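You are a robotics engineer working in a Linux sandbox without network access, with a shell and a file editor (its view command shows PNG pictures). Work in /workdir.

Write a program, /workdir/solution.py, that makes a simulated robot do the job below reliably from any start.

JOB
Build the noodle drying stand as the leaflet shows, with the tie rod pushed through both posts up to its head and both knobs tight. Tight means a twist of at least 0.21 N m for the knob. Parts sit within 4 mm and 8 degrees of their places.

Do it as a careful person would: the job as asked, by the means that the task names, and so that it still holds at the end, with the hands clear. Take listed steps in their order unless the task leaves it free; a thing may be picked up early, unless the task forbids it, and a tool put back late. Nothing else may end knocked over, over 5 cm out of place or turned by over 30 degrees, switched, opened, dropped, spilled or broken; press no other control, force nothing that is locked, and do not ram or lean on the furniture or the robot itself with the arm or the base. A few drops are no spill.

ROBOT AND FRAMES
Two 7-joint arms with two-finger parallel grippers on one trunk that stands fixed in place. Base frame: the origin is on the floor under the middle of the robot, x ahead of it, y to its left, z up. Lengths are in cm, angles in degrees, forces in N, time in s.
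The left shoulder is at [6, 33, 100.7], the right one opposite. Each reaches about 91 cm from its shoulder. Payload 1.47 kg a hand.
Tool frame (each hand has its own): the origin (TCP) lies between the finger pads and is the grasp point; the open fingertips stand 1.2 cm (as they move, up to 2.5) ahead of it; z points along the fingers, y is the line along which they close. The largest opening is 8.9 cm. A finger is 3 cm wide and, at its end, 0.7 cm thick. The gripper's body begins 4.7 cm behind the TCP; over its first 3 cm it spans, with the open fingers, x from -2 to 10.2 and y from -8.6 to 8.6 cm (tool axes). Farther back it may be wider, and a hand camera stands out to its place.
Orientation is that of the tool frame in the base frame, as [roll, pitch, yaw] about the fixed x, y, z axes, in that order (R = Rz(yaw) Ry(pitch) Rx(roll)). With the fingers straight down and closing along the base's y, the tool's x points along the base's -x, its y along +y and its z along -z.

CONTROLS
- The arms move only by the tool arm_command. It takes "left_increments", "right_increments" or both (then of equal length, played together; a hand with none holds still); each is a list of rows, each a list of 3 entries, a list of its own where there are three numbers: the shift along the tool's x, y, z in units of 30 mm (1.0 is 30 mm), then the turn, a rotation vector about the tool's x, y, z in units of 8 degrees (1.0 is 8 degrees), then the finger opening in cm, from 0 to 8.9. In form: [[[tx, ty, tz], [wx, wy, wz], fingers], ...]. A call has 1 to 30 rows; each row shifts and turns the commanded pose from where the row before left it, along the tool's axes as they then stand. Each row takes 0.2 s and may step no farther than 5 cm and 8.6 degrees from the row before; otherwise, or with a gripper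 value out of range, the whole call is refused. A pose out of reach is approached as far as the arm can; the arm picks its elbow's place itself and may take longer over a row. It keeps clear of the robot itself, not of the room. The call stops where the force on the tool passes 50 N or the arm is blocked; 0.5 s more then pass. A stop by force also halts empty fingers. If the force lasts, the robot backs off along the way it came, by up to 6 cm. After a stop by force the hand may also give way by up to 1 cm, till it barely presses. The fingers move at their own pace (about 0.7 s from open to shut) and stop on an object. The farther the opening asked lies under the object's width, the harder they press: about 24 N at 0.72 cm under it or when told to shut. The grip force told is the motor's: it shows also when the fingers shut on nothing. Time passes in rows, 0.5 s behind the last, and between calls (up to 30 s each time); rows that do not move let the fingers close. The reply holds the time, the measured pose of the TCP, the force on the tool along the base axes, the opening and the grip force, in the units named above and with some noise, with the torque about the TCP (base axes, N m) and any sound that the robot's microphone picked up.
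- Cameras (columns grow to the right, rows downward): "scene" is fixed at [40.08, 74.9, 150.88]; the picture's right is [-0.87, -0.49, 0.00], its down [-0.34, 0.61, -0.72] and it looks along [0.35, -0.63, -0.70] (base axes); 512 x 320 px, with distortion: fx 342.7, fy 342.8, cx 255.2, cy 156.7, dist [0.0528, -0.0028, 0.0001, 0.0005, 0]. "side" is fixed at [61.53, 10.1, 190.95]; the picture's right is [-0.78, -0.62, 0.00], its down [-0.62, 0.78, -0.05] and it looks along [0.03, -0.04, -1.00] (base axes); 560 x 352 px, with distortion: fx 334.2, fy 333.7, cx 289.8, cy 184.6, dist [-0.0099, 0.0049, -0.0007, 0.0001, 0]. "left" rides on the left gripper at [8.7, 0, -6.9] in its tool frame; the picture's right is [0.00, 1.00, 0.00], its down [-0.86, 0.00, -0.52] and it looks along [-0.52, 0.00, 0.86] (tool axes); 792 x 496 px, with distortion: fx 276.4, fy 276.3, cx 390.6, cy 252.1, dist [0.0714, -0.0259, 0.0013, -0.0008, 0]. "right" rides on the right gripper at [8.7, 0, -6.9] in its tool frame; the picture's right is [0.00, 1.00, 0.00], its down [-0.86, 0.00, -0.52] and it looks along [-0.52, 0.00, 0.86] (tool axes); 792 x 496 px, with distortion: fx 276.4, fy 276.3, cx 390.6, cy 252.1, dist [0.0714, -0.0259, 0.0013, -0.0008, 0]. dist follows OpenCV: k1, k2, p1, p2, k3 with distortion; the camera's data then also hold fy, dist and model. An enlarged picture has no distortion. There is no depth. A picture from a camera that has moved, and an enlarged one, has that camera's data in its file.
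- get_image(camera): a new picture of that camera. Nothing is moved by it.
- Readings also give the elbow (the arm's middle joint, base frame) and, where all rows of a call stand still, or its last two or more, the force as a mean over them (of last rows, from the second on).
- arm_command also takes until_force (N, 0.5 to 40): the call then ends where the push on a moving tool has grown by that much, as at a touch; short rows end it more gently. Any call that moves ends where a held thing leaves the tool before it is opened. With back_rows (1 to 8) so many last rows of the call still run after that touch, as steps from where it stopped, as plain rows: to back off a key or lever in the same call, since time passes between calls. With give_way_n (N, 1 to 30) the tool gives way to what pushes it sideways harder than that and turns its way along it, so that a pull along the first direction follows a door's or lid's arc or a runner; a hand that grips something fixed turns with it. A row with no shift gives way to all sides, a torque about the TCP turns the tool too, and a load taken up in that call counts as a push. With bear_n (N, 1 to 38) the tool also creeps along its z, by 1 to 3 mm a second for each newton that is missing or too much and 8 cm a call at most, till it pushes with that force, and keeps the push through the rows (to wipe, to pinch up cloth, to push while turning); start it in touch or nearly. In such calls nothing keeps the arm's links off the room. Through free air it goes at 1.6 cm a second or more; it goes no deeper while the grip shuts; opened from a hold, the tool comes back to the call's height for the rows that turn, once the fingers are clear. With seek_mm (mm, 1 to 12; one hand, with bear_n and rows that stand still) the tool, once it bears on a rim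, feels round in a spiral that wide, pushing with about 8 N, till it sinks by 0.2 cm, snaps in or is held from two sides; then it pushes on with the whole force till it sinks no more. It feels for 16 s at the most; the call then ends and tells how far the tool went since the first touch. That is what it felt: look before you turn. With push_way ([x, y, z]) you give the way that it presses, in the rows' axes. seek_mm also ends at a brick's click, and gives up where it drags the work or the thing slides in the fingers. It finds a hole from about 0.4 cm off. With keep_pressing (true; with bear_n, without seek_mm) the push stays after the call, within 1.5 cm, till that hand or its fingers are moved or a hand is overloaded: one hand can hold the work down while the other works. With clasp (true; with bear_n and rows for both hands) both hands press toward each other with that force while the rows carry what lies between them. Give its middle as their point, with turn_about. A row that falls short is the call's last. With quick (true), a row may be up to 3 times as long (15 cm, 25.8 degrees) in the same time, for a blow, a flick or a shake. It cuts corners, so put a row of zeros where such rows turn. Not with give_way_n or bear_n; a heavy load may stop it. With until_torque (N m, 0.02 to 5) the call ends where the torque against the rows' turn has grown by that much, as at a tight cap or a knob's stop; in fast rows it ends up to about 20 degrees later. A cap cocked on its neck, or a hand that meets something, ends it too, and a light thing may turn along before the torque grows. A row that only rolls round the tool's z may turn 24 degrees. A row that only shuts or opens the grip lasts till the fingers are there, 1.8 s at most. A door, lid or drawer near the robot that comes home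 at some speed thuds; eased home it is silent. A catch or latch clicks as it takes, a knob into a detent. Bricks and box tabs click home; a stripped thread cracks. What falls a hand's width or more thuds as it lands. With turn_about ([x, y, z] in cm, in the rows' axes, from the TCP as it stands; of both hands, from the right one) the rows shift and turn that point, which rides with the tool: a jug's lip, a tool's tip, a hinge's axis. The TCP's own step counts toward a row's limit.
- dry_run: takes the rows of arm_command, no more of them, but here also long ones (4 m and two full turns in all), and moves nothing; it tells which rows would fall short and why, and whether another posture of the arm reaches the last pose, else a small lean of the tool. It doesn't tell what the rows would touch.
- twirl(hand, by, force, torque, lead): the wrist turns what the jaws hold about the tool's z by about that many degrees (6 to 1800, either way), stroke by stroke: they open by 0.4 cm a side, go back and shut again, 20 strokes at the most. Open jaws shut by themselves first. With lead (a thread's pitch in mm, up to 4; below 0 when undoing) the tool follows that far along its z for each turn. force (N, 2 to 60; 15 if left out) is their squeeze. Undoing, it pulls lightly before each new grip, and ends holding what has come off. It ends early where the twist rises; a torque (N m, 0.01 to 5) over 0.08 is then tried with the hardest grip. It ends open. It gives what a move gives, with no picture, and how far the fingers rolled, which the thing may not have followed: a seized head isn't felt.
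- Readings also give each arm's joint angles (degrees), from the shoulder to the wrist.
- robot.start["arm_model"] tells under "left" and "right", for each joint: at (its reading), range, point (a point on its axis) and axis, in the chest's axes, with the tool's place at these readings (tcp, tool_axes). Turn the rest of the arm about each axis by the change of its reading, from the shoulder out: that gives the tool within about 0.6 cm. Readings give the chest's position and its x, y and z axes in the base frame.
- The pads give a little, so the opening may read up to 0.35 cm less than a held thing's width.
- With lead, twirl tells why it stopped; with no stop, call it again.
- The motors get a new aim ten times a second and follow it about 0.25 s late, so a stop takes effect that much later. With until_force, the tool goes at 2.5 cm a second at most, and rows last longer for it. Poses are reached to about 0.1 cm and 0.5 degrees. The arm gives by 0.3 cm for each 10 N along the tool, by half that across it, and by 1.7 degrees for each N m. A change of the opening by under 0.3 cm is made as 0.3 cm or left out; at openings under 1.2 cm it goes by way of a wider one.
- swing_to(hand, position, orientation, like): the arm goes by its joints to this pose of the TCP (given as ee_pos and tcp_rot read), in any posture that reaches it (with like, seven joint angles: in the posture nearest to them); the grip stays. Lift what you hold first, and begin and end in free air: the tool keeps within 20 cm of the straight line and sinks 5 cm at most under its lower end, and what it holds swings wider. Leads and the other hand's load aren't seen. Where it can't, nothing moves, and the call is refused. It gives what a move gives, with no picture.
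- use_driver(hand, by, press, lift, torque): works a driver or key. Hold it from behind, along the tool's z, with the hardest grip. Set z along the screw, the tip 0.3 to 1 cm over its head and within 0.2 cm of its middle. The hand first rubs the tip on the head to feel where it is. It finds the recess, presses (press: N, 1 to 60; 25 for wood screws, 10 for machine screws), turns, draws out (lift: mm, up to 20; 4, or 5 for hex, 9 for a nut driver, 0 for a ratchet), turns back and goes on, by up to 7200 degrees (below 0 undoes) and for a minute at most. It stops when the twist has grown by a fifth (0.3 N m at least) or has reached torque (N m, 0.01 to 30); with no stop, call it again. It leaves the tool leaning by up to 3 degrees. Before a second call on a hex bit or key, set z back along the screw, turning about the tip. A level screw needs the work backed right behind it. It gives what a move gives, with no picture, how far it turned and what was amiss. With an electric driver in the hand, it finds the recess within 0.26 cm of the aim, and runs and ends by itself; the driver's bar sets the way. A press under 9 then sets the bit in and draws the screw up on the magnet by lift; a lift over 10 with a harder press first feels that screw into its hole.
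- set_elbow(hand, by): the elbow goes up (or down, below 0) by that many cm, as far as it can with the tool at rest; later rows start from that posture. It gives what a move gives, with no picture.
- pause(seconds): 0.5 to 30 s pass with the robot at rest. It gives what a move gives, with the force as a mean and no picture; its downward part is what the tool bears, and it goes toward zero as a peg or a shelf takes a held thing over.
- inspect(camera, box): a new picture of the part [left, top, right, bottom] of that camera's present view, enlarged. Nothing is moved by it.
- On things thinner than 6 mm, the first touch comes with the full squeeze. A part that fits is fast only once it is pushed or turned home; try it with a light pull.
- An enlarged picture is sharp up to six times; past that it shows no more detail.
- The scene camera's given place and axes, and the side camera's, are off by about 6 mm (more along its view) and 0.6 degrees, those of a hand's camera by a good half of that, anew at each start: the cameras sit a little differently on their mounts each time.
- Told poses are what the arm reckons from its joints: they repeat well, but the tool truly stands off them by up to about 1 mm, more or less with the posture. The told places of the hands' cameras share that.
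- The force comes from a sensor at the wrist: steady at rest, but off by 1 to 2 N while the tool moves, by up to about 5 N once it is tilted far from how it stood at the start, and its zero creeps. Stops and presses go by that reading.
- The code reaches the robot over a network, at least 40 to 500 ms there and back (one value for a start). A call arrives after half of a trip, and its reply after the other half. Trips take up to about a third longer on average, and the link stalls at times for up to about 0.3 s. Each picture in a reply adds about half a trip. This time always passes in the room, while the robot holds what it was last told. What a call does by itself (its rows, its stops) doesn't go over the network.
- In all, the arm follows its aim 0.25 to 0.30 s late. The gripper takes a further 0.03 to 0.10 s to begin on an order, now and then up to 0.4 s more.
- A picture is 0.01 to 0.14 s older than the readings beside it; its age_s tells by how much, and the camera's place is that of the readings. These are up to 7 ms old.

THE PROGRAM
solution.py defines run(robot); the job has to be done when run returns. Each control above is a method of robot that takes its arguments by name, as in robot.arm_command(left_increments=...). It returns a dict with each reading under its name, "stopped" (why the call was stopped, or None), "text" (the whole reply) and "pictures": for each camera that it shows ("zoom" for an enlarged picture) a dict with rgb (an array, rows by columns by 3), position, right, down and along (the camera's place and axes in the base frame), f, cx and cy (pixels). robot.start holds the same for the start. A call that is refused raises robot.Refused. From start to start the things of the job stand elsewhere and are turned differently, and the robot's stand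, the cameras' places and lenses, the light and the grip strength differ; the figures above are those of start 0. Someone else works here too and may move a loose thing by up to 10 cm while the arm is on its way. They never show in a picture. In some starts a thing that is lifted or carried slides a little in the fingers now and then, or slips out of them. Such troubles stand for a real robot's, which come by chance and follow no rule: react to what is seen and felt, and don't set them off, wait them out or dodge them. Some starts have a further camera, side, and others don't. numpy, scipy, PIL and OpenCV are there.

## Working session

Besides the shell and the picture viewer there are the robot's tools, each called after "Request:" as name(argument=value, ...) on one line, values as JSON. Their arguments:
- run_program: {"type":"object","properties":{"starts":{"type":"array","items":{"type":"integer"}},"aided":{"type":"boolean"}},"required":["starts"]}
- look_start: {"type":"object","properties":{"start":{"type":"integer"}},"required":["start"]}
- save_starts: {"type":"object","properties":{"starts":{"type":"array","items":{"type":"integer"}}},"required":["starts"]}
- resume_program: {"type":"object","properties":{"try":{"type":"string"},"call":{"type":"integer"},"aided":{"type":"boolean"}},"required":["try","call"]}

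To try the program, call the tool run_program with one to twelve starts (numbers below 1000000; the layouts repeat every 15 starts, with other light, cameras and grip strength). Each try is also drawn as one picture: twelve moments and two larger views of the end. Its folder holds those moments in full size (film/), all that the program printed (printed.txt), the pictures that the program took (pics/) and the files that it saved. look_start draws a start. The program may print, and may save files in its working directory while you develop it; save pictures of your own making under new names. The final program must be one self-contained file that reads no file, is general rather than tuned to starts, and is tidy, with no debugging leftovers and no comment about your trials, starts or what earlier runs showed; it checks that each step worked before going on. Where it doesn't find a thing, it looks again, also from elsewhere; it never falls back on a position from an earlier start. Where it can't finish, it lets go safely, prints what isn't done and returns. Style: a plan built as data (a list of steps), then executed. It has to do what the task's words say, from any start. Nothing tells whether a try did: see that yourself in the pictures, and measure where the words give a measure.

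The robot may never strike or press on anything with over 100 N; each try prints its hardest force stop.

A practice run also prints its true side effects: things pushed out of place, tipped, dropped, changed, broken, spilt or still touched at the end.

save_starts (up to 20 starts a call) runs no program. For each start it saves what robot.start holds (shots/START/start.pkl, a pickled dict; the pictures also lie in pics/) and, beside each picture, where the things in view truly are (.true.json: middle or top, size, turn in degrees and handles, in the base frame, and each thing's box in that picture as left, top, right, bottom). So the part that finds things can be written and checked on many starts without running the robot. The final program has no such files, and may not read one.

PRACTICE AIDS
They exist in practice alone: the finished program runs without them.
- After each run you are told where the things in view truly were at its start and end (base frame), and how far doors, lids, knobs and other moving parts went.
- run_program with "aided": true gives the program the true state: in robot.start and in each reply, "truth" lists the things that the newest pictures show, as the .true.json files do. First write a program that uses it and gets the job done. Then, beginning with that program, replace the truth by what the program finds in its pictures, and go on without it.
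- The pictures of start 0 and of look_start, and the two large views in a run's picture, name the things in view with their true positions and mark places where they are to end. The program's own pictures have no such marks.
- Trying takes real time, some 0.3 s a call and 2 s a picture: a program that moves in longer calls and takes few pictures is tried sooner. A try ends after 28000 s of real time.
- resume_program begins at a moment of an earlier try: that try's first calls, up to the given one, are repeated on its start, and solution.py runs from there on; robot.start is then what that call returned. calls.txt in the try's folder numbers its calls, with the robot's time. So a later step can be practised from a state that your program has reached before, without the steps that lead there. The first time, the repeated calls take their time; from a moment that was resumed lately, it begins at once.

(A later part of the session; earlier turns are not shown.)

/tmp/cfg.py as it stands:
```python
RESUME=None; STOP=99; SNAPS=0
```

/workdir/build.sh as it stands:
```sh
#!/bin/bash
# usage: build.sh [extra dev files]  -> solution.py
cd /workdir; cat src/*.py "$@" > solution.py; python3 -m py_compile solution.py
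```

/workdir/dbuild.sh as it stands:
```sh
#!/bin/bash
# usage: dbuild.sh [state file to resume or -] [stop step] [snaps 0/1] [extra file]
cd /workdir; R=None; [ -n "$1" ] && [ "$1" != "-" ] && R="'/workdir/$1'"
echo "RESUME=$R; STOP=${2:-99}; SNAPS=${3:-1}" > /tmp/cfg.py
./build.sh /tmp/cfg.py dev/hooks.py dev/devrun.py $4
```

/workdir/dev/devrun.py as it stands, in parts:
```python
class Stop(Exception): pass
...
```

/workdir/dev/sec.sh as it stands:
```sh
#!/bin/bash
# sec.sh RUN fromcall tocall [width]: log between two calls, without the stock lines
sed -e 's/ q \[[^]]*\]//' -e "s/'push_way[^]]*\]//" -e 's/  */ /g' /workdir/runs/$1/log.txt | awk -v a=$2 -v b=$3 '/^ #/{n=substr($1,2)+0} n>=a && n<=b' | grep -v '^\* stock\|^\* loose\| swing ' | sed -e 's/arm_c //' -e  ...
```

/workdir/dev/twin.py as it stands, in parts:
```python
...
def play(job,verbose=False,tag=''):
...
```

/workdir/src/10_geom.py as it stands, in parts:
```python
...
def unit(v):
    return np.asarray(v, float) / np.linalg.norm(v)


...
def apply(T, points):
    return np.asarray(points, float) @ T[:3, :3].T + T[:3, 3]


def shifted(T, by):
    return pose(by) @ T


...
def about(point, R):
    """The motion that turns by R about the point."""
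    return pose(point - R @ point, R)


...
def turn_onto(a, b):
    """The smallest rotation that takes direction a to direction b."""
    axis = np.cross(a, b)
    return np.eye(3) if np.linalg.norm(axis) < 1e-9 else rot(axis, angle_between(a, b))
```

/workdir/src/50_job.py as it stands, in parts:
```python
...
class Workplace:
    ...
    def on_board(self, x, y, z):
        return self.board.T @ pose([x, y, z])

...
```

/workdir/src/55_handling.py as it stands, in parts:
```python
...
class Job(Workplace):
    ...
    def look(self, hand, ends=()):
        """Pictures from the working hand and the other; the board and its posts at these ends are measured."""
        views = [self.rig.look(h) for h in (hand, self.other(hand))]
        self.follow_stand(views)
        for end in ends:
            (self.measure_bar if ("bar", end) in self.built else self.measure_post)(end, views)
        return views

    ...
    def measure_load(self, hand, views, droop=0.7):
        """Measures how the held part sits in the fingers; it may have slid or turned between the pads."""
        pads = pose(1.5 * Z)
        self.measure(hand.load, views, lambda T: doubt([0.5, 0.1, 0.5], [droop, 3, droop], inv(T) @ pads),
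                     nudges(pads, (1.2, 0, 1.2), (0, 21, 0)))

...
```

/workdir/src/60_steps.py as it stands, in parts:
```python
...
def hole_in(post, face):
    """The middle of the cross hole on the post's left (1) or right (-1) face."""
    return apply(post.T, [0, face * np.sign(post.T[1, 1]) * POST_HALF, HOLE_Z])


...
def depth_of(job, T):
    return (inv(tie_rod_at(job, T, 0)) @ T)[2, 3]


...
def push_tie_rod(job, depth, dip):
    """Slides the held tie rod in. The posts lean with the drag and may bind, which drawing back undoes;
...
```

Request:
resume_program(try="041_start162", call=257, aided=true)

```text
start 162: the program ran to its end; ended at 490 s after 4 calls; force stops 0; side effects: dr base is still touched; dr tie is still touched; picture: runs/042_start162/film.png
truly, at the start (base frame, cm): base board middle [69.5, 2.4, 75.7], turned -90.0 degrees; post middle [67.2, -20.0, 75.1], turned -90.0 degrees; notched bar middle [75.1, -31.5, 75.0], turned -86.0 degrees; post middle [68.9, -26.1, 75.1], turned -87.0 degrees; notched bar middle [69.6, -37.8, 75.0], turned -92.0 degrees; tie rod middle [80.7, -45.1, 75.8], turned -79.0 degrees; drying rod middle [74.7, 47.6, 75.8], turned -99.0 degrees; drying rod middle [74.1, 43.5, 75.8], turned -99.0 degrees; drying rod middle [73.4, 39.4, 75.8], turned -99.0 degrees; drying rod middle [72.7, 35.1, 75.8], turned -99.0 degrees; drying rod middle [72.0, 31.1, 75.8], turned -99.0 degrees; drying rod middle [71.3, 26.8, 75.8], turned -99.0 degrees; flour pan middle [85.6, -5.9, 75.1], turned -85.0 degrees; knob middle [56.4, 8.2, 75.1], turned -109.0 degrees; knob middle [57.4, -8.4, 75.1], turned -98.0 degrees; rod holder middle [73.0, 37.3, 74.9], turned -99.0 degrees
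truly, at the end (base frame, cm): base board middle [68.1, 3.1, 75.7], turned -96.0 degrees; post middle [69.8, 15.9, 86.1], turned -96.0 degrees; notched bar middle [75.1, -31.5, 75.0], turned -86.0 degrees; post middle [66.8, -9.1, 86.1], turned -96.0 degrees; notched bar middle [69.6, -37.8, 75.0], turned -92.0 degrees; tie rod middle [67.9, 0.0, 84.4], turned -7.0 degrees; drying rod middle [74.7, 47.6, 75.8], turned -99.0 degrees; drying rod middle [74.1, 43.5, 75.8], turned -99.0 degrees; drying rod middle [73.4, 39.4, 75.8], turned -99.0 degrees; drying rod middle [72.7, 35.1, 75.8], turned -99.0 degrees; drying rod middle [72.0, 31.1, 75.8], turned -99.0 degrees; drying rod middle [71.3, 26.8, 75.8], turned -99.0 degrees; flour pan middle [68.3, 3.1, 78.0], turned -96.0 degrees; knob middle [56.4, 8.2, 75.1], turned -109.0 degrees; knob middle [57.4, -8.4, 75.1], turned -98.0 degrees; rod holder middle [73.0, 37.3, 74.9], turned -99.0 degrees
right [('post', [69.8, 15.9, 86.1], -96.0, 2), ('post', [66.8, -9.1, 86.1], -96.0, 4), ('tie rod', [67.9, 0.0, 84.4], -7.0, 90)]
left [('post', [69.8, 15.9, 86.1], -96.0, 2), ('post', [66.8, -9.1, 86.1], -96.0, 4), ('tie rod', [67.9, 0.0, 84.4], -7.0, 90)]
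scene [('post', [69.8, 15.9, 86.1], -96.0, 2), ('post', [66.8, -9.1, 86.1], -96.0, 4), ('tie rod', [67.9, 0.0, 84.4], -7.0, 90)]
```

```bash
cd /workdir && python3 -c "
from PIL import Image
a=Image.open('runs/042_start162/v_right.png'); b=Image.open('runs/042_start162/v_zoom.png'); print(a.size,b.size)
b=b.resize((int(b.width*496/b.height),496)); c=Image.new('RGB',(a.width+b.width,496)); c.paste(a,(0,0)); c.paste(b,(a.width,0)); c.save('/tmp/v.png')"
```

```text
(792, 496) (792, 498)
```

View /tmp/v.png

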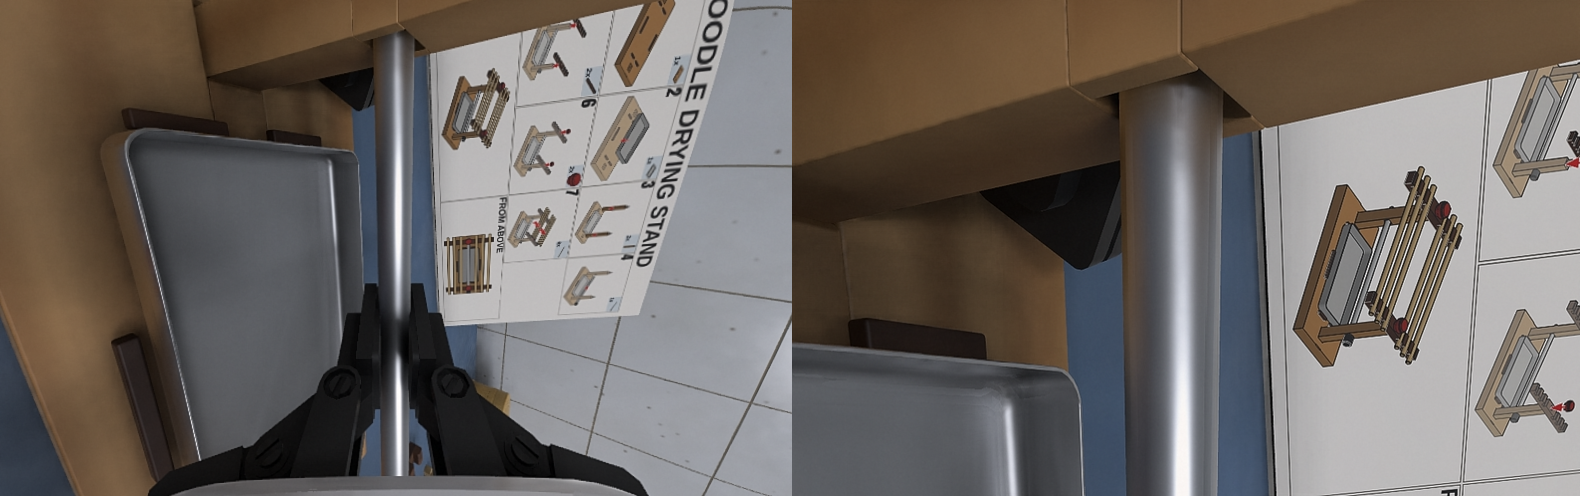

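```bash
cd /workdir && for r in runs/041_start15* runs/041_start16[34]; do echo == $r; awk '/^=====.*left post/ && /tie rod/{p=1} /up to its head/{p=0} p' $r/log.txt | grep -E "arm_c r|tip depth|bound" | grep -E "gap 1\.[12]|tip|bound" | sed -e 's/ q \[[^]]*\]//' -e 's/  */ /g' -e 's/arm_c r //' -e 's/\["stopped.*/STOP/' -e 's/gap 1\...//' -e "s/{'until_force': /U/" | tail -n +4 | cut -c1-100; done
```

```text
== runs/041_start150
 #142 293s [69.62 5.47 84.81] f [-0.4 -3.4 0.4] tq [-0.2 -0.07 -0.1 ] 29 U9} 
 #145 295s [69.3 6.08 85.26] f [ 0.5 -3.7 -0.2] tq [-0.17 -0.09 -0.02] 1 
 #148 298s [69.33 6.54 85.24] f [-0.1 -3.6 0.5] tq [-0.25 -0.09 -0.04] 1 
 #151 300s [69.28 7.07 85.31] f [ 0.4 -3.4 -0.5] tq [-0.13 -0.05 -0.01] 1 
 #152 303s [69.21 9.31 85.29] f [-0.4 -3.5 -1. ] tq [-0.14 -0.12 -0.1 ] 12 U9} 
* tip depth 2.02
 #153 304s [69.11 9.8 85.21] f [ 0.7 -3.6 0.5] tq [-0.36 -0.1 0.09] 2 U9} 
 #154 305s [69. 9.74 85.31] f [ 0.9 -2.5 -0.6] tq [-0.31 -0.06 0.1 ] 1 
 #155 306s [69.04 9.7 85.26] f [ 0.8 -0.9 1.1] tq [-0.43 -0.09 0.13] 1 
 #156 307s [69.09 9.33 85.18] f [ 1. -0.9 0.7] tq [-0.36 -0.04 0.13] 1 
== runs/041_start151
 #154 323s [69.71 1.77 84.83] f [-0.3 -3. 1. ] tq [-0.28 0. -0.15]  29 U9} 
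 #157 326s [69.72 2.54 85.14] f [ 0.4 -3. 0.6] tq [-0.2 0.05 -0.05]  1 
 #160 328s [69.57 3.07 85.29] f [ 0.1 -3.5 0.6] tq [-0.21 -0.03 0. ]  1 
 #163 331s [69.54 3.59 85.24] f [ 0.2 -3.4 0.8] tq [-0.3 -0.04 -0.04]  1 
 #164 334s [69.32 5.82 85.26] f [ 0.4 -3. 0.5] tq [-0.27 0.01 0.01]  12 U9} 
* tip depth 2.00
 #165 335s [69.35 6.27 85.24] f [ 0.3 -3.1 0.9] tq [-0.28 0.04 -0.06]  2 U9} 
 #166 336s [69.26 6.25 85.29] f [ 0.3 -2.2 0.2] tq [-0.31 0. 0. ]  1 
 #167 338s [69.37 6.03 85.34] f [-0.1 0.3 -0.1] tq [ 0.06 0.01 -0.01]  1 
== runs/041_start153
 #169 339s [69.24 3.87 84.91] f [-0.7 -2.1 -0.4] tq [-0.12 -0.1 -0.1 ]  29 U9} 
 #172 341s [69.3 4.36 85.32] f [-0.6 -2.8 -0.1] tq [-0.11 -0.05 -0.08]  1 
 #175 343s [69.07 4.67 85.32] f [-0.6 -2.5 -0.2] tq [-0.17 -0.1 -0.07]  1 
 #178 345s [69.1 5.11 85.4 ] f [-0.8 -2.1 -0.3] tq [-0.09 -0.09 -0.11]  1 
 #179 348s [69. 7.37 85.38] f [-1.2 -2.3 -0.4] tq [-0.13 -0.09 -0.16]  12 U9} 
* tip depth 2.05
 #180 349s [69. 7.78 85.36] f [-0.1 -2.8 -0.3] tq [-0.31 -0.1 0.04]  2 U9} 
 #181 350s [68.92 7.71 85.36] f [-0.2 -0.7 0. ] tq [-0.33 -0.1 0.03]  1 
 #182 351s [69. 7.33 85.29] f [-0.6 -0.3 0.5] tq [-0.31 -0.09 -0.06]  1 
 #183 352s [68.99 7.35 85.28] f [-0.7 -0.3 0.4] tq [-0.32 -0.11 -0.07]  1 
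== runs/041_start156
 #143 287s [69.84 4.95 84.79] f [-0.5 -1.9 0.6] tq [-0.3 0. -0.18] 29 U9} 
 #146 289s [69.34 5.64 85.33] f [-0.2 -2. -0.1] tq [-0.25 -0.02 -0.2 ] 1 
 #149 291s [69.47 6.2 85.4 ] f [-0.5 -2.4 0.3] tq [-0.31 0.03 -0.25] 1 
 #152 292s [69.49 6.8 85.46] f [-0.2 -2.6 0.1] tq [-0.29 0. -0.16] 1 
 #153 295s [69.6 9.11 85.43] f [-0.3 -2.3 0. ] tq [-0.27 0.01 -0.14] 12 U9} 
* tip depth 2.04
 #154 296s [69.66 9.47 85.43] f [ 0.4 -3.2 0.5] tq [-0.52 0.03 0. ] 2 U9} 
 #155 297s [69.49 9.45 85.46] f [ 0.4 -1.4 0.4] tq [-0.52 0.02 0.02] 1 
 #156 298s [69.56 9.36 85.49] f [0.1 0.3 0.7] tq [-0.6 0.04 -0.09] 1 
 #157 299s [69.54 9.39 85.43] f [-0.1 0.5 1.4] tq [-0.7 0.03 -0.11] 1 
== runs/041_start159
 #144 325s [69.98 3.42 84.84] f [-0.7 -4.4 1.1] tq [-0.32 0. -0.16] 29 U9} 
 #147 328s [69.79 4.14 85.23] f [-0.4 -4.3 0.2] tq [-0.2 -0.01 -0.13] 1 
 #150 331s [69.82 4.84 85.21] f [-0.6 -4.4 0.2] tq [-0.23 -0.03 -0.13] 1 
 #153 335s [69.89 5.42 85.27] f [-0.6 -4.2 -0.1] tq [-0.1 -0.02 -0.12] 1 
 #154 338s [70.09 7.62 85.29] f [-0.6 -4.5 0. ] tq [-0.25 -0.03 -0.12] 12 U9} 
* tip depth 1.97
 #155 339s [70.06 8.21 85.23] f [ 0.2 -4.1 -0.1] tq [ 0.19 -0.01 -0.03] 2 U9} 
 #156 340s [70. 8.17 85.3 ] f [-0.2 -2.3 0. ] tq [ 0.22 0. -0.07] 1 
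 #157 342s [70.06 8.05 85.42] f [ 0. -0.3 -0.3] tq [ 0.43 -0.05 -0.08] 1 
 #158 344s [70.06 7.84 85.22] f [ 0.1 0.2 -0.1] tq [ 0.13 -0.02 -0.05] 1 
== runs/041_start163
 #147 316s [68.04 4.91 84.82] f [ 0.6 -3.5 1.2] tq [-0.41 0. -0.21]  28 U9} 
 #150 319s [68. 6. 85.15] f [ 0.9 -3.2 0. ] tq [-0.28 0. -0.17]  1 
 #153 322s [67.81 6.78 85.33] f [ 1.1 -3.5 -0.1] tq [-0.31 -0.01 -0.16]  1 
 #156 324s [67.81 7.61 85.35] f [ 0.7 -4.8 -0.3] tq [-0.32 0.04 -0.26]  1 
 #157 327s [68.05 8.52 85.17] f [ 0.6 -1.3 0.9] tq [-0.19 0.01 -0.13]  12 U9} STOP
* tip depth 0.49
 #158 330s [68.01 5.06 85.29] f [0.5 5.1 0. ] tq [-0.16 0.04 -0.16]  8 
 #159 331s [68.18 4.52 85.27] f [0.4 4.9 0.3] tq [-0.16 0.05 -0.17]  2 
 #160 333s [67.99 5.77 84.85] f [ 1.8 -3.6 1.7] tq [-0.52 0.01 -0.01]  7 U9} 
 #163 336s [67.74 6.45 85.29] f [ 1.7 -3.2 1.1] tq [-0.51 0.02 -0.12]  1 
 #166 338s [67.66 7.05 85.33] f [ 1.1 -3.5 0.7] tq [-0.43 -0.01 -0.09]  1 
 #169 341s [67.64 7.62 85.39] f [ 0.9 -4.1 1. ] tq [-0.51 0.02 -0.19]  1 
 #170 344s [67.69 9.58 85.3 ] f [ 1.2 -6.5 0.1] tq [-0.51 0.01 -0.18]  12 U9} 
* tip depth 1.63
 #171 346s [67.71 10.38 85.27] f [ 0.9 -7.4 0. ] tq [-0.51 0.04 -0.22]  3 U9} 
 #172 347s [67.61 10.37 85.34] f [ 1.2 -4.6 0.5] tq [-0.54 0.02 -0.2 ]  1 
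 #173 348s [67.58 10.37 85.36] f [ 0.8 -2.8 0.4] tq [-0.43 0.05 -0.21]  1 
 #174 349s [67.58 10.33 85.36] f [ 0.9 -1.1 0.6] tq [-0.46 0.06 -0.19]  1 
== runs/041_start164
 #144 296s [69.66 5.08 84.83] f [-0.1 -4.4 1.4] tq [-0.1 0.22 -0.22]  28 U9} 
 #147 299s [69.73 5.85 85.15] f [ 1.2 -4.2 0.9] tq [-0.06 0.24 -0.13]  1 
 #150 302s [69.72 6.29 85.26] f [-0.1 -5.9 1.2] tq [-0.14 0.27 -0.32]  1 
 #153 304s [69.71 6.9 85.28] f [ 0.5 -6.7 0.8] tq [-0.09 0.22 -0.17]  1 
 #154 307s [69.89 9.01 85.22] f [ 0.2 -7.9 0.6] tq [-0.11 0.21 -0.18]  12 U9} 
* tip depth 1.83
 #155 308s [69.91 9.47 85.29] f [ 0.9 -8.2 1.4] tq [-0.42 0.2 0. ]  2 U9} 
 #156 309s [69.72 9.47 85.27] f [ 1. -5.5 1.6] tq [-0.41 0.2 -0.04]  1 
 #157 310s [69.76 9.43 85.28] f [ 0.6 -3.1 2. ] tq [-0.47 0.26 -0.16]  1 
 #158 311s [69.81 9.33 85.33] f [ 0.8 -1. 1.8] tq [-0.44 0.27 -0.2 ]  1 
```

```bash
cd /workdir && cat > /tmp/x1.py <<'E'
def find_left_hole(job):
    hand, tie, span = job.right, job.right.load, 2 * SOCKET_Y
    VERBOSE[0]=0
    for name,off,twist_ in [('plain',0*Z,0),('up',0.25*Z,0),('down',-0.25*Z,0),('+x',0.3*X,0),('-x',-0.3*X,0),('twist',0*Z,8),('up2',0.5*Z,0),('plain',0*Z,0)]:
        push_tie_rod(job, span - 1.5, 1)
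        for k,share in enumerate((0.4, 0.5, 1)):
            job.measure_load(hand, job.look(hand, [1]))
            tip, pivot = apply(hand.T @ tie.T, [TIE_LONG * Z, 5 * Z])
            hole, way = hole_in(job.built["post", 1], -1) + 0.04*Z, unit(tip - pivot)
            hand.command = hand.T
            ahead = shifted(hand.T, share * ((hole - tip) @ way - 0.25) * way)
            G=about(pivot, turn_onto(way, hole - pivot)) @ ahead
            if k==0: G=about(hole,turn_onto(hole-pivot,hole-pivot-off))@G
            hand.go(G)
        out=[f'{name} pivot {(pivot-job.on_board(0,-SOCKET_Y,HOLE_HEIGHT)[:3,3])} ']
        start=hand.command; C=start
        for i in range(8):
            rows=[]
            if twist_:
                goals=[about(tip,rot(way,s*twist_))@shifted(start,(i*0.3+d)*way) for s,d in((1,0.1),(0,0.15),(-0.5,0.2),(0,0.3))]
            else: goals=[shifted(start,(i+1)*0.3*way)]
            hand.command=C; hand.play(hand.rows(goals,0.16,8.2)); C=goals[-1]
            out.append('%.1f:(%.0f %.1f %.1f|%.2f)'%(depth_of(job,hand.T@tie.T)-span,*hand.force,hand.torque[0]))
            if hand.force[1]<-12.5: break
        job.rig.look(hand)
        print(' '.join(out),[(t['centre'],t['tilt']) for t in TRUTH[0] if t['name']=='post'])
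        hand.command=hand.T
        hand.go(shifted(hand.T, -(depth_of(job,hand.T@tie.T)-span+3.2) * way), step=0.5)
    raise Stop()
E
./dbuild.sh runs/041_start162/state_139.pkl 1 -1 /tmp/x1.py
```

```text
(no output)
```

Request:
resume_program(try="041_start162", call=139, aided=true)

```text
start 162: the program ran to its end; ended at 503 s after 170 calls; force stops 0; side effects: dr base is still touched; dr tie is still touched; picture: runs/043_start162/film.png
truly, at the start (base frame, cm): base board middle [69.5, 2.4, 75.7], turned -90.0 degrees; post middle [67.2, -20.0, 75.1], turned -90.0 degrees; notched bar middle [75.1, -31.5, 75.0], turned -86.0 degrees; post middle [68.9, -26.1, 75.1], turned -87.0 degrees; notched bar middle [69.6, -37.8, 75.0], turned -92.0 degrees; tie rod middle [80.7, -45.1, 75.8], turned -79.0 degrees; drying rod middle [74.7, 47.6, 75.8], turned -99.0 degrees; drying rod middle [74.1, 43.5, 75.8], turned -99.0 degrees; drying rod middle [73.4, 39.4, 75.8], turned -99.0 degrees; drying rod middle [72.7, 35.1, 75.8], turned -99.0 degrees; drying rod middle [72.0, 31.1, 75.8], turned -99.0 degrees; drying rod middle [71.3, 26.8, 75.8], turned -99.0 degrees; flour pan middle [85.6, -5.9, 75.1], turned -85.0 degrees; knob middle [56.4, 8.2, 75.1], turned -109.0 degrees; knob middle [57.4, -8.4, 75.1], turned -98.0 degrees; rod holder middle [73.0, 37.3, 74.9], turned -99.0 degrees
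truly, at the end (base frame, cm): base board middle [69.5, 2.4, 75.7], turned -90.0 degrees; post middle [69.6, 15.3, 86.1], turned -90.0 degrees; notched bar middle [75.1, -31.5, 75.0], turned -86.0 degrees; post middle [69.5, -11.4, 86.1], turned -90.0 degrees; notched bar middle [69.6, -37.8, 75.0], turned -92.0 degrees; tie rod middle [69.7, -4.5, 84.4], turned -1.0 degrees; drying rod middle [74.7, 47.6, 75.8], turned -99.0 degrees; drying rod middle [74.1, 43.5, 75.8], turned -99.0 degrees; drying rod middle [73.4, 39.4, 75.8], turned -99.0 degrees; drying rod middle [72.7, 35.1, 75.8], turned -99.0 degrees; drying rod middle [72.0, 31.1, 75.8], turned -99.0 degrees; drying rod middle [71.3, 26.8, 75.8], turned -99.0 degrees; flour pan middle [69.7, 2.4, 78.0], turned -90.0 degrees; knob middle [56.4, 8.2, 75.1], turned -109.0 degrees; knob middle [57.4, -8.4, 75.1], turned -98.0 degrees; rod holder middle [73.0, 37.3, 74.9], turned -99.0 degrees
plain pivot [-0.13 -0.32  0.1 ]  -0.1:(0 -9.2 0.0|-0.21) 0.1:(1 -9.5 -0.3|-0.28) 0.3:(0 -10.7 0.3|-0.34) 0.5:(1 -11.6 0.2|-0.37) 0.7:(0 -13.6 -0.1|-0.34) [([69.6, 16.0, 86.1], 3), ([69.4, -9.6, 86.2], 6)]
up pivot [ 0.08 -0.49  0.09]  -0.4:(0 -9.1 0.1|-0.15) -0.1:(1 -10.2 0.0|-0.21) 0.1:(1 -10.8 -0.1|-0.20) 0.4:(0 -11.4 0.3|-0.18) 0.6:(0 -12.0 0.1|-0.23) 0.7:(-0 -14.7 0.2|-0.19) [([69.7, 16.1, 86.1], 4), ([69.7, -9.6, 86.2], 6)]
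down pivot [ 0.12 -0.37  0.07]  -0.3:(0 -7.5 0.6|-0.40) 0.0:(0 -8.0 0.0|-0.35) 0.3:(0 -8.3 0.3|-0.36) 0.6:(0 -8.4 -0.2|-0.33) 0.9:(0 -8.4 -0.2|-0.34) 1.2:(0 -9.0 -0.2|-0.32) 1.5:(1 -9.0 0.1|-0.36) 1.8:(0 -9.5 -0.2|-0.39) [([69.6, 15.4, 86.1], 0), ([69.6, -9.7, 86.1], 5)]
+x pivot [ 0.28 -0.31  0.01]  -0.2:(1 -8.0 0.8|-0.47) 0.1:(0 -8.5 0.9|-0.48) 0.3:(1 -9.9 0.2|-0.43) 0.5:(1 -10.7 0.2|-0.47) 0.7:(0 -12.1 0.7|-0.44) 0.8:(-1 -15.1 1.1|-0.39) [([69.8, 16.1, 86.1], 4), ([69.7, -9.6, 86.2], 6)]
-x pivot [-0.21 -0.11  0.06]  -0.3:(1 -9.4 0.0|-0.22) -0.2:(1 -10.5 0.1|-0.33) 0.1:(1 -10.8 -0.1|-0.29) 0.4:(1 -11.0 0.0|-0.34) 0.5:(1 -12.3 0.0|-0.36) 0.7:(0 -13.6 -0.1|-0.37) [([69.8, 15.9, 86.1], 3), ([69.1, -9.5, 86.2], 7)]
twist pivot [ 0.1  -0.54  0.09]  0.0:(1 -5.6 0.1|-0.07) 0.4:(1 -4.5 0.0|-0.16) 0.8:(1 -4.6 0.1|-0.10) 1.2:(1 -4.7 0.4|-0.19) 1.6:(1 -4.5 0.1|-0.19) 1.9:(1 -4.4 0.3|-0.29) 2.2:(1 -4.5 0.9|-0.22) 2.5:(1 -5.2 1.1|0.02) [([69.2, 15.6, 86.1], 2), ([69.1, -9.9, 86.1], 5)]
up2 pivot [ 0.25 -0.16  0.08]  -0.2:(1 -8.5 0.3|0.23) -0.0:(0 -9.9 0.2|0.18) 0.2:(0 -11.1 0.0|0.16) 0.4:(0 -12.1 0.2|0.12) 0.6:(0 -13.6 0.4|0.12) [([69.6, 15.8, 86.1], 2), ([69.8, -9.4, 86.3], 7)]
plain pivot [ 0.06 -0.03 -0.02]  -0.3:(0 -4.6 2.1|-0.49) -0.0:(1 -5.6 2.5|-0.55) 0.2:(1 -5.4 2.1|-0.52) 0.5:(1 -5.4 2.1|-0.52) 0.7:(0 -7.5 2.1|-0.43) 0.8:(-2 -10.2 2.8|-0.42) 0.9:(-1 -12.3 2.7|-0.32) 0.9:(-2 -14.8 3.7|-0.32) [([70.0, 16.3, 86.1], 6), ([69.5, -9.8, 86.1], 5)]
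end at call 309 t 503 cpu 9
```

```bash
cd /workdir && dev/sec.sh 041_start150 186 200 200; grep -n "stock\|found\|loose" runs/041_start150/log.txt | sed -n '/found bar/,+0p' | cut -c1-160 | tail -5; awk '/call 215/{p=1} /from call 238/{p=0} p' runs/041_start150/log.txt | grep "stock bar\|loose" | cut -c1-400; cat src/35_search.py | sed -n 1,151p
```

```text
 #188 370s l [60.65 -11.58 108.] f [0. 0.3 -0.1] tq [-0.01 -0.05 0.02] gap 0.0 6 
 #190 375s r [70.36 -22.78 107.94] f [0.4 0.1 -0.7] tq [0.08 0.02 0.05] gap 0.0 6 
===== left bar from call 191 t 378
 #193 384s l [60.43 25.19 89.76] f [-0.1 0.2 -0.8] tq [-0.08 -0.15 0.07] gap 0.0 5 
 #195 389s r [79.32 -37.67 85.35] f [-0.1 0. -0.3] tq [0. -0.03 -0.01] gap 3.48 6 
* bar 0.60 311 [6.07 0.21 -0.04 0. 0. -0.75] | est-true [-3.03 -0.27 0.05] notched bar yaw -87.0 tilt 0
 #197 392s r [84.41 -29.15 81.03] f [0.1 0.3 -0.7] tq [-0.02 -0.04 -0.04] gap 3.48 3 
* bar 0.61 583 [0.01 0.03 -0.05 0. -0. -0.03] | est-true [-3.03 -0.24 0.] notched bar yaw -87.0 tilt 0
 #199 394s r [84.71 -29.08 79.77] f [0.2 -0.4 -0.2] tq [0.03 0.01 0.03] gap 3.48 1 
 #200 397s r [84.64 -28.79 76.9] f [0.2 -0.2 -0.7] tq [0.02 -0.04 0.01] gap 3.48 6 {'until_force': 5} 
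23:* found bar 0.906466 0.87 False [ 74.44 -34.61  75.09  -0.     0.     0.94]
24:* found bar 0.89830834 0.86 False [ 79.33 -29.6   75.07  -0.     0.     4.01]
25:* found bar 0.45076784 0.40 False [ 71.75  33.55  75.37 -89.85   6.01  -6.01]
301:* found bar 0.7527118 0.60 False [ 85.17 -28.8   75.08  -0.     0.     2.7 ]
* stock bar 0.82 2575 | est-true [-0.26 -0.01  0.1 ] notched bar yaw -89.0 tilt 0
* stock bar 0.60 1939 | est-true [-3.24 -0.2   0.11] notched bar yaw -87.0 tilt 0
* loose [('knob', [56.7, -1.2, 74.1]), ('knob', [58.9, 15.1, 74.0]), ('bar', [74.4, -34.6, 74.1]), ('rod', [72.6, 40.4, 75.8]), ('rod', [71.0, 27.9, 75.9]), ('rod', [71.5, 32.0, 75.9]), ('rod', [70.4, 23.7, 75.9]), ('rod', [72.1, 36.2, 75.8]), ('rod', [73.2, 44.5, 75.8]), ('bar', [85.2, -28.8, 74.1])]

# ---------------------------------------------------------------- finding parts

AREA, CELL = np.array([[53.0, -66.0], [96.0, 66.0]]), 0.25


class Kind:
    """A kind of part: its colour, and the box (length, width, height) that it about fills.

    spine is that box's pose in the part's frame. lies are the rolls about the box's length, each with a turn on
    the table, after which the part looks different. lift is how high it lies over the table, in its holder.
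    """

    def __init__(self, name, shape, colour, size, spine, lies=((0, 0),), lift=0.0):
        self.name, self.shape, self.colour, self.spine = name, shape, colour, spine
        self.length, self.width, self.height = size
        self.lies, self.lift = list(lies), lift

    def breadth(self, roll):
        return self.height if roll % 180 == 90 else self.width

    def rests(self, lift):
        """The poses in which the part can lie along x, that high over the origin; the plain one first."""
        return [pose((lift + self.breadth(roll + 90) / 2) * Z, rot(Z, turn) @ rot(X, roll)) @ inv(self.spine)
                for roll, turn in self.lies]

    def twins(self, T):
        """The poses in which the part fills about the same box as at T."""
        return [T @ self.spine @ pose(R=rot(Z, turn) @ rot(X, roll)) @ inv(self.spine) for roll, turn in self.lies]


ALONG_Y, ALONG_Z = rot(Z, -90), rot(Y, -90)
KINDS = {kind.name: kind for kind in (
    Kind("board", BOARD, "wood", (32, 15, BOARD_THICK), pose(-BOARD_THICK / 2 * Z, ALONG_Y)),
    Kind("pan", PAN, "metal", (2 * PAN_Y, 2 * PAN_X, PAN_HIGH), pose(PAN_HIGH / 2 * Z, ALONG_Y)),
    Kind("post", POST, "wood", (19.6, 2 * POST_HALF, 2 * POST_HALF), pose(9.8 * Z, ALONG_Z),
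         itertools.product((0, 90), (0, 180))),
    Kind("tie rod", TIE, "metal", (TIE_LONG, 2 * TIE_RADIUS, 2 * TIE_RADIUS), pose(TIE_LONG / 2 * Z, ALONG_Z),
         [(0, 0), (0, 180)], lift=1.2),
    Kind("bar", BAR, "dark", (BAR_LONG, 2 * BAR_HALF, BAR_HIGH), pose(BAR_HIGH / 2 * Z),
         [(roll, 0) for roll in range(0, 360, 90)]),
    Kind("knob", KNOB, "red", (2 * KNOB_RADIUS, 2 * KNOB_RADIUS, KNOB_HIGH), pose(KNOB_HIGH / 2 * Z),
         [(0, 0), (180, 0)] + [(90, turn) for turn in range(0, 360, 45)]),
    Kind("rod", ROD, "wood", (ROD_LONG, 2 * ROD_RADIUS, 2 * ROD_RADIUS), pose(R=ALONG_Z), lift=1.2))}


def resting_doubt(part):
    """The doubt about a loose part's pose. In a holder its slope is a little open; askew, its height too."""
    lift, tilt = (0.8, 4) if part.askew else (0.05, 0.2 if KINDS[part.name].lift else 0)
    return lambda T: doubt([1, 1, lift], [tilt, tilt, 3], pose(KINDS[part.name].spine[:3, 3], T[:3, :3].T))


def colour_map(views, colour, table, height, known):
    """How far each cell, that high over the table, has the colour; and which are seen apart from the known parts."""
    cells = np.stack(np.meshgrid(*(np.arange(a, b, CELL) for a, b in AREA.T), [table + height], indexing="ij"), -1)
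    cells = cells[:, :, 0]
    total, weight = np.zeros(cells.shape[:2]), np.zeros(cells.shape[:2])
    for view in views:
        sight = view.camera[:3, 3] - cells
        behind = (cells - sight * height / sight[..., 2:])[::2, ::2] + [CELL / 2, CELL / 2, 0]
        seen = view.shows(behind.reshape(-1, 3), known, 0.2).reshape(behind.shape[:2])
        seen = np.kron(seen, np.ones((2, 2), bool))
        if seen.sum() < 100:
            continue
        c = np.log(view.sample(view.rgb, view.project(cells)).clip(0) + 4)
        c = np.stack([c[..., 0] - c[..., 2], c[..., 0] - c[..., 1], c.mean(2)], -1)
        bluest = c[seen][c[seen][:, 0] < np.percentile(c[seen][:, 0], 40)]
        warm, red, bright = np.moveaxis(c - np.median(bluest, axis=0), -1, 0)
        margins = {"wood": (warm - 0.6, bright + 0.2, 0.72 - red), "dark": (warm - 0.45, -0.05 - bright, 0.85 - red),
                   "red": (red - 0.72,), "metal": (warm - 0.2, 0.65 - warm, bright + 0.2), "bare": (0.25 - warm,)}
        steep = seen * (sight[..., 2] / np.linalg.norm(sight, axis=2)) ** 12
        total += steep * (0.5 + 5 * np.min(margins[colour], axis=0)).clip(0, 1)
        weight += steep
    return (total / np.maximum(weight, 1e-12)).astype(np.float32), weight > 0


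def patches(kind, views, table, known, most):
    """The best patches that have the kind's colour and outline: how well they do, and their poses on the table."""
    shade, seen = colour_map(views, kind.colour, table, kind.lift + 0.8 * kind.height, known)
    n = int((np.hypot(kind.length, kind.width) / 2 + 2) / CELL)
    u, v = np.mgrid[-n:n + 1, -n:n + 1] * CELL
    yaws, scores = np.arange(-90, 90, 2 if kind.length > 5 else 90), []
    for c, s in zip(np.cos(np.radians(yaws)), np.sin(np.radians(yaws))):
        end, side = np.abs(u * c + v * s) - kind.length / 2, np.abs(v * c - u * s) - kind.width / 2
        inside, flanks, ends = (end < 0) & (side < 0), (end < 0) & (side > 0.3) & (side < 1.3), \
            (side < 0) & (end > 0.3) & (end < 1.8)
        kernel = inside / inside.sum() - 0.8 * flanks / flanks.sum() - 0.2 * ends / ends.sum()
        scores.append(cv2.filter2D(np.where(seen, shade, 0.25).astype(np.float32), -1, kernel.astype(np.float32),
                                   borderType=cv2.BORDER_CONSTANT))
    best, yaw = np.max(scores, axis=0), yaws[np.argmax(scores, axis=0)]
    x, y = np.indices(best.shape) * CELL + AREA[0][:, None, None]
    found = []
    while len(found) < most and best.max() > 0.4:
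        at = np.unravel_index(best.argmax(), best.shape)
        T = pose([x[at], y[at], table], rot(Z, yaw[at]))
        found.append((best[at], T))
        u, v = ((x - x[at]) * T[0, k] + (y - y[at]) * T[1, k] for k in (0, 1))
        best[(np.abs(u) < kind.length * 0.8) & (np.abs(v) < kind.width / 2 + 1)] = 0
    return found


def best_fit(part, guesses, doubt_at, views, scene):
    """Fits the part from each guessed pose and keeps the best, or the first of equals.
    Returns the share and number of matches."""
    results = []
    for guess in guesses:
        part.T = guess
        share, count = fit([(view, part) for view in views], {part: doubt_at(guess)}, scene)
        if part.shape.rod:
            reach = min(6 * np.sqrt(inv(doubt_at(guess))[2, 2]), 3)
            part.T = part.T @ pose(end_shift(part, views, scene, reach) * Z)
        merit = share * count / (count + 20) + 0.2 * spots_seen(part, views, scene) + 0.02 * (not results)
        results.append((merit, share, count, part.T))
    _, share, count, part.T = max(results, key=lambda result: result[0])
    return share, count


def slides(part, reach):
    """Small motions of a loose part; up to that far along its length, which its long edges do not show."""
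    spine = part.T @ KINDS[part.name].spine
    return nudges(pose(spine[:3, 3], rot(Z, heading(spine[:3, 0]))), (0 if part.shape.rod else reach, 0.8, 0), 3 * Z)


def identify(kind, patch, views, scene):
    """The part that best explains a patch, and the share of its edges that match. It may lie askew on other things."""
    flat, askew = (Part(kind.name, kind.shape, patch @ kind.rests(1.2)[0]) for _ in range(2))
    flat.askew = False
    share, count = best_fit(flat, [patch @ rest for rest in kind.rests(kind.lift)], resting_doubt(flat), views, scene)
    results = [(share * (count > 40), flat)]
    if results[0][0] < 0.8:
        guesses = likeliest(askew, nudges(askew.T @ kind.spine, (0, 1.2, 2), (0, 9, 3)), views, scene, 3)
        twins = [twin for guess in guesses for twin in kind.twins(guess)]
        share, count = best_fit(askew, twins, resting_doubt(askew), views, scene)
        if apply(askew.T, kind.shape.points)[:, 2].min() > patch[2, 3] - 0.5:
            results.append((share * (count > 40) - 0.08, askew))
    return max(results, key=lambda result: result[0])


def find(kind, views, table, scene, most):
    """Up to that many parts of the kind that are not in the scene yet, the surest first."""
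    candidates, found = [], []
    for likeness, patch in patches(kind, views, table, scene, most + 2):
        share, part = identify(kind, patch, views, scene)
        note("found", part, likeness, share, part.askew, untwist(part.T @ kind.spine))
        if share > 0.5 and share + likeness > 1.2:
            candidates.append((share + likeness, part))
    for _, part in sorted(candidates, key=lambda candidate: -candidate[0]):
        if not any(touch(part.shape, part.T, other.shape, other.T, -0.35) for other in scene + found):
            found.append(part)
    return found[:most]
```

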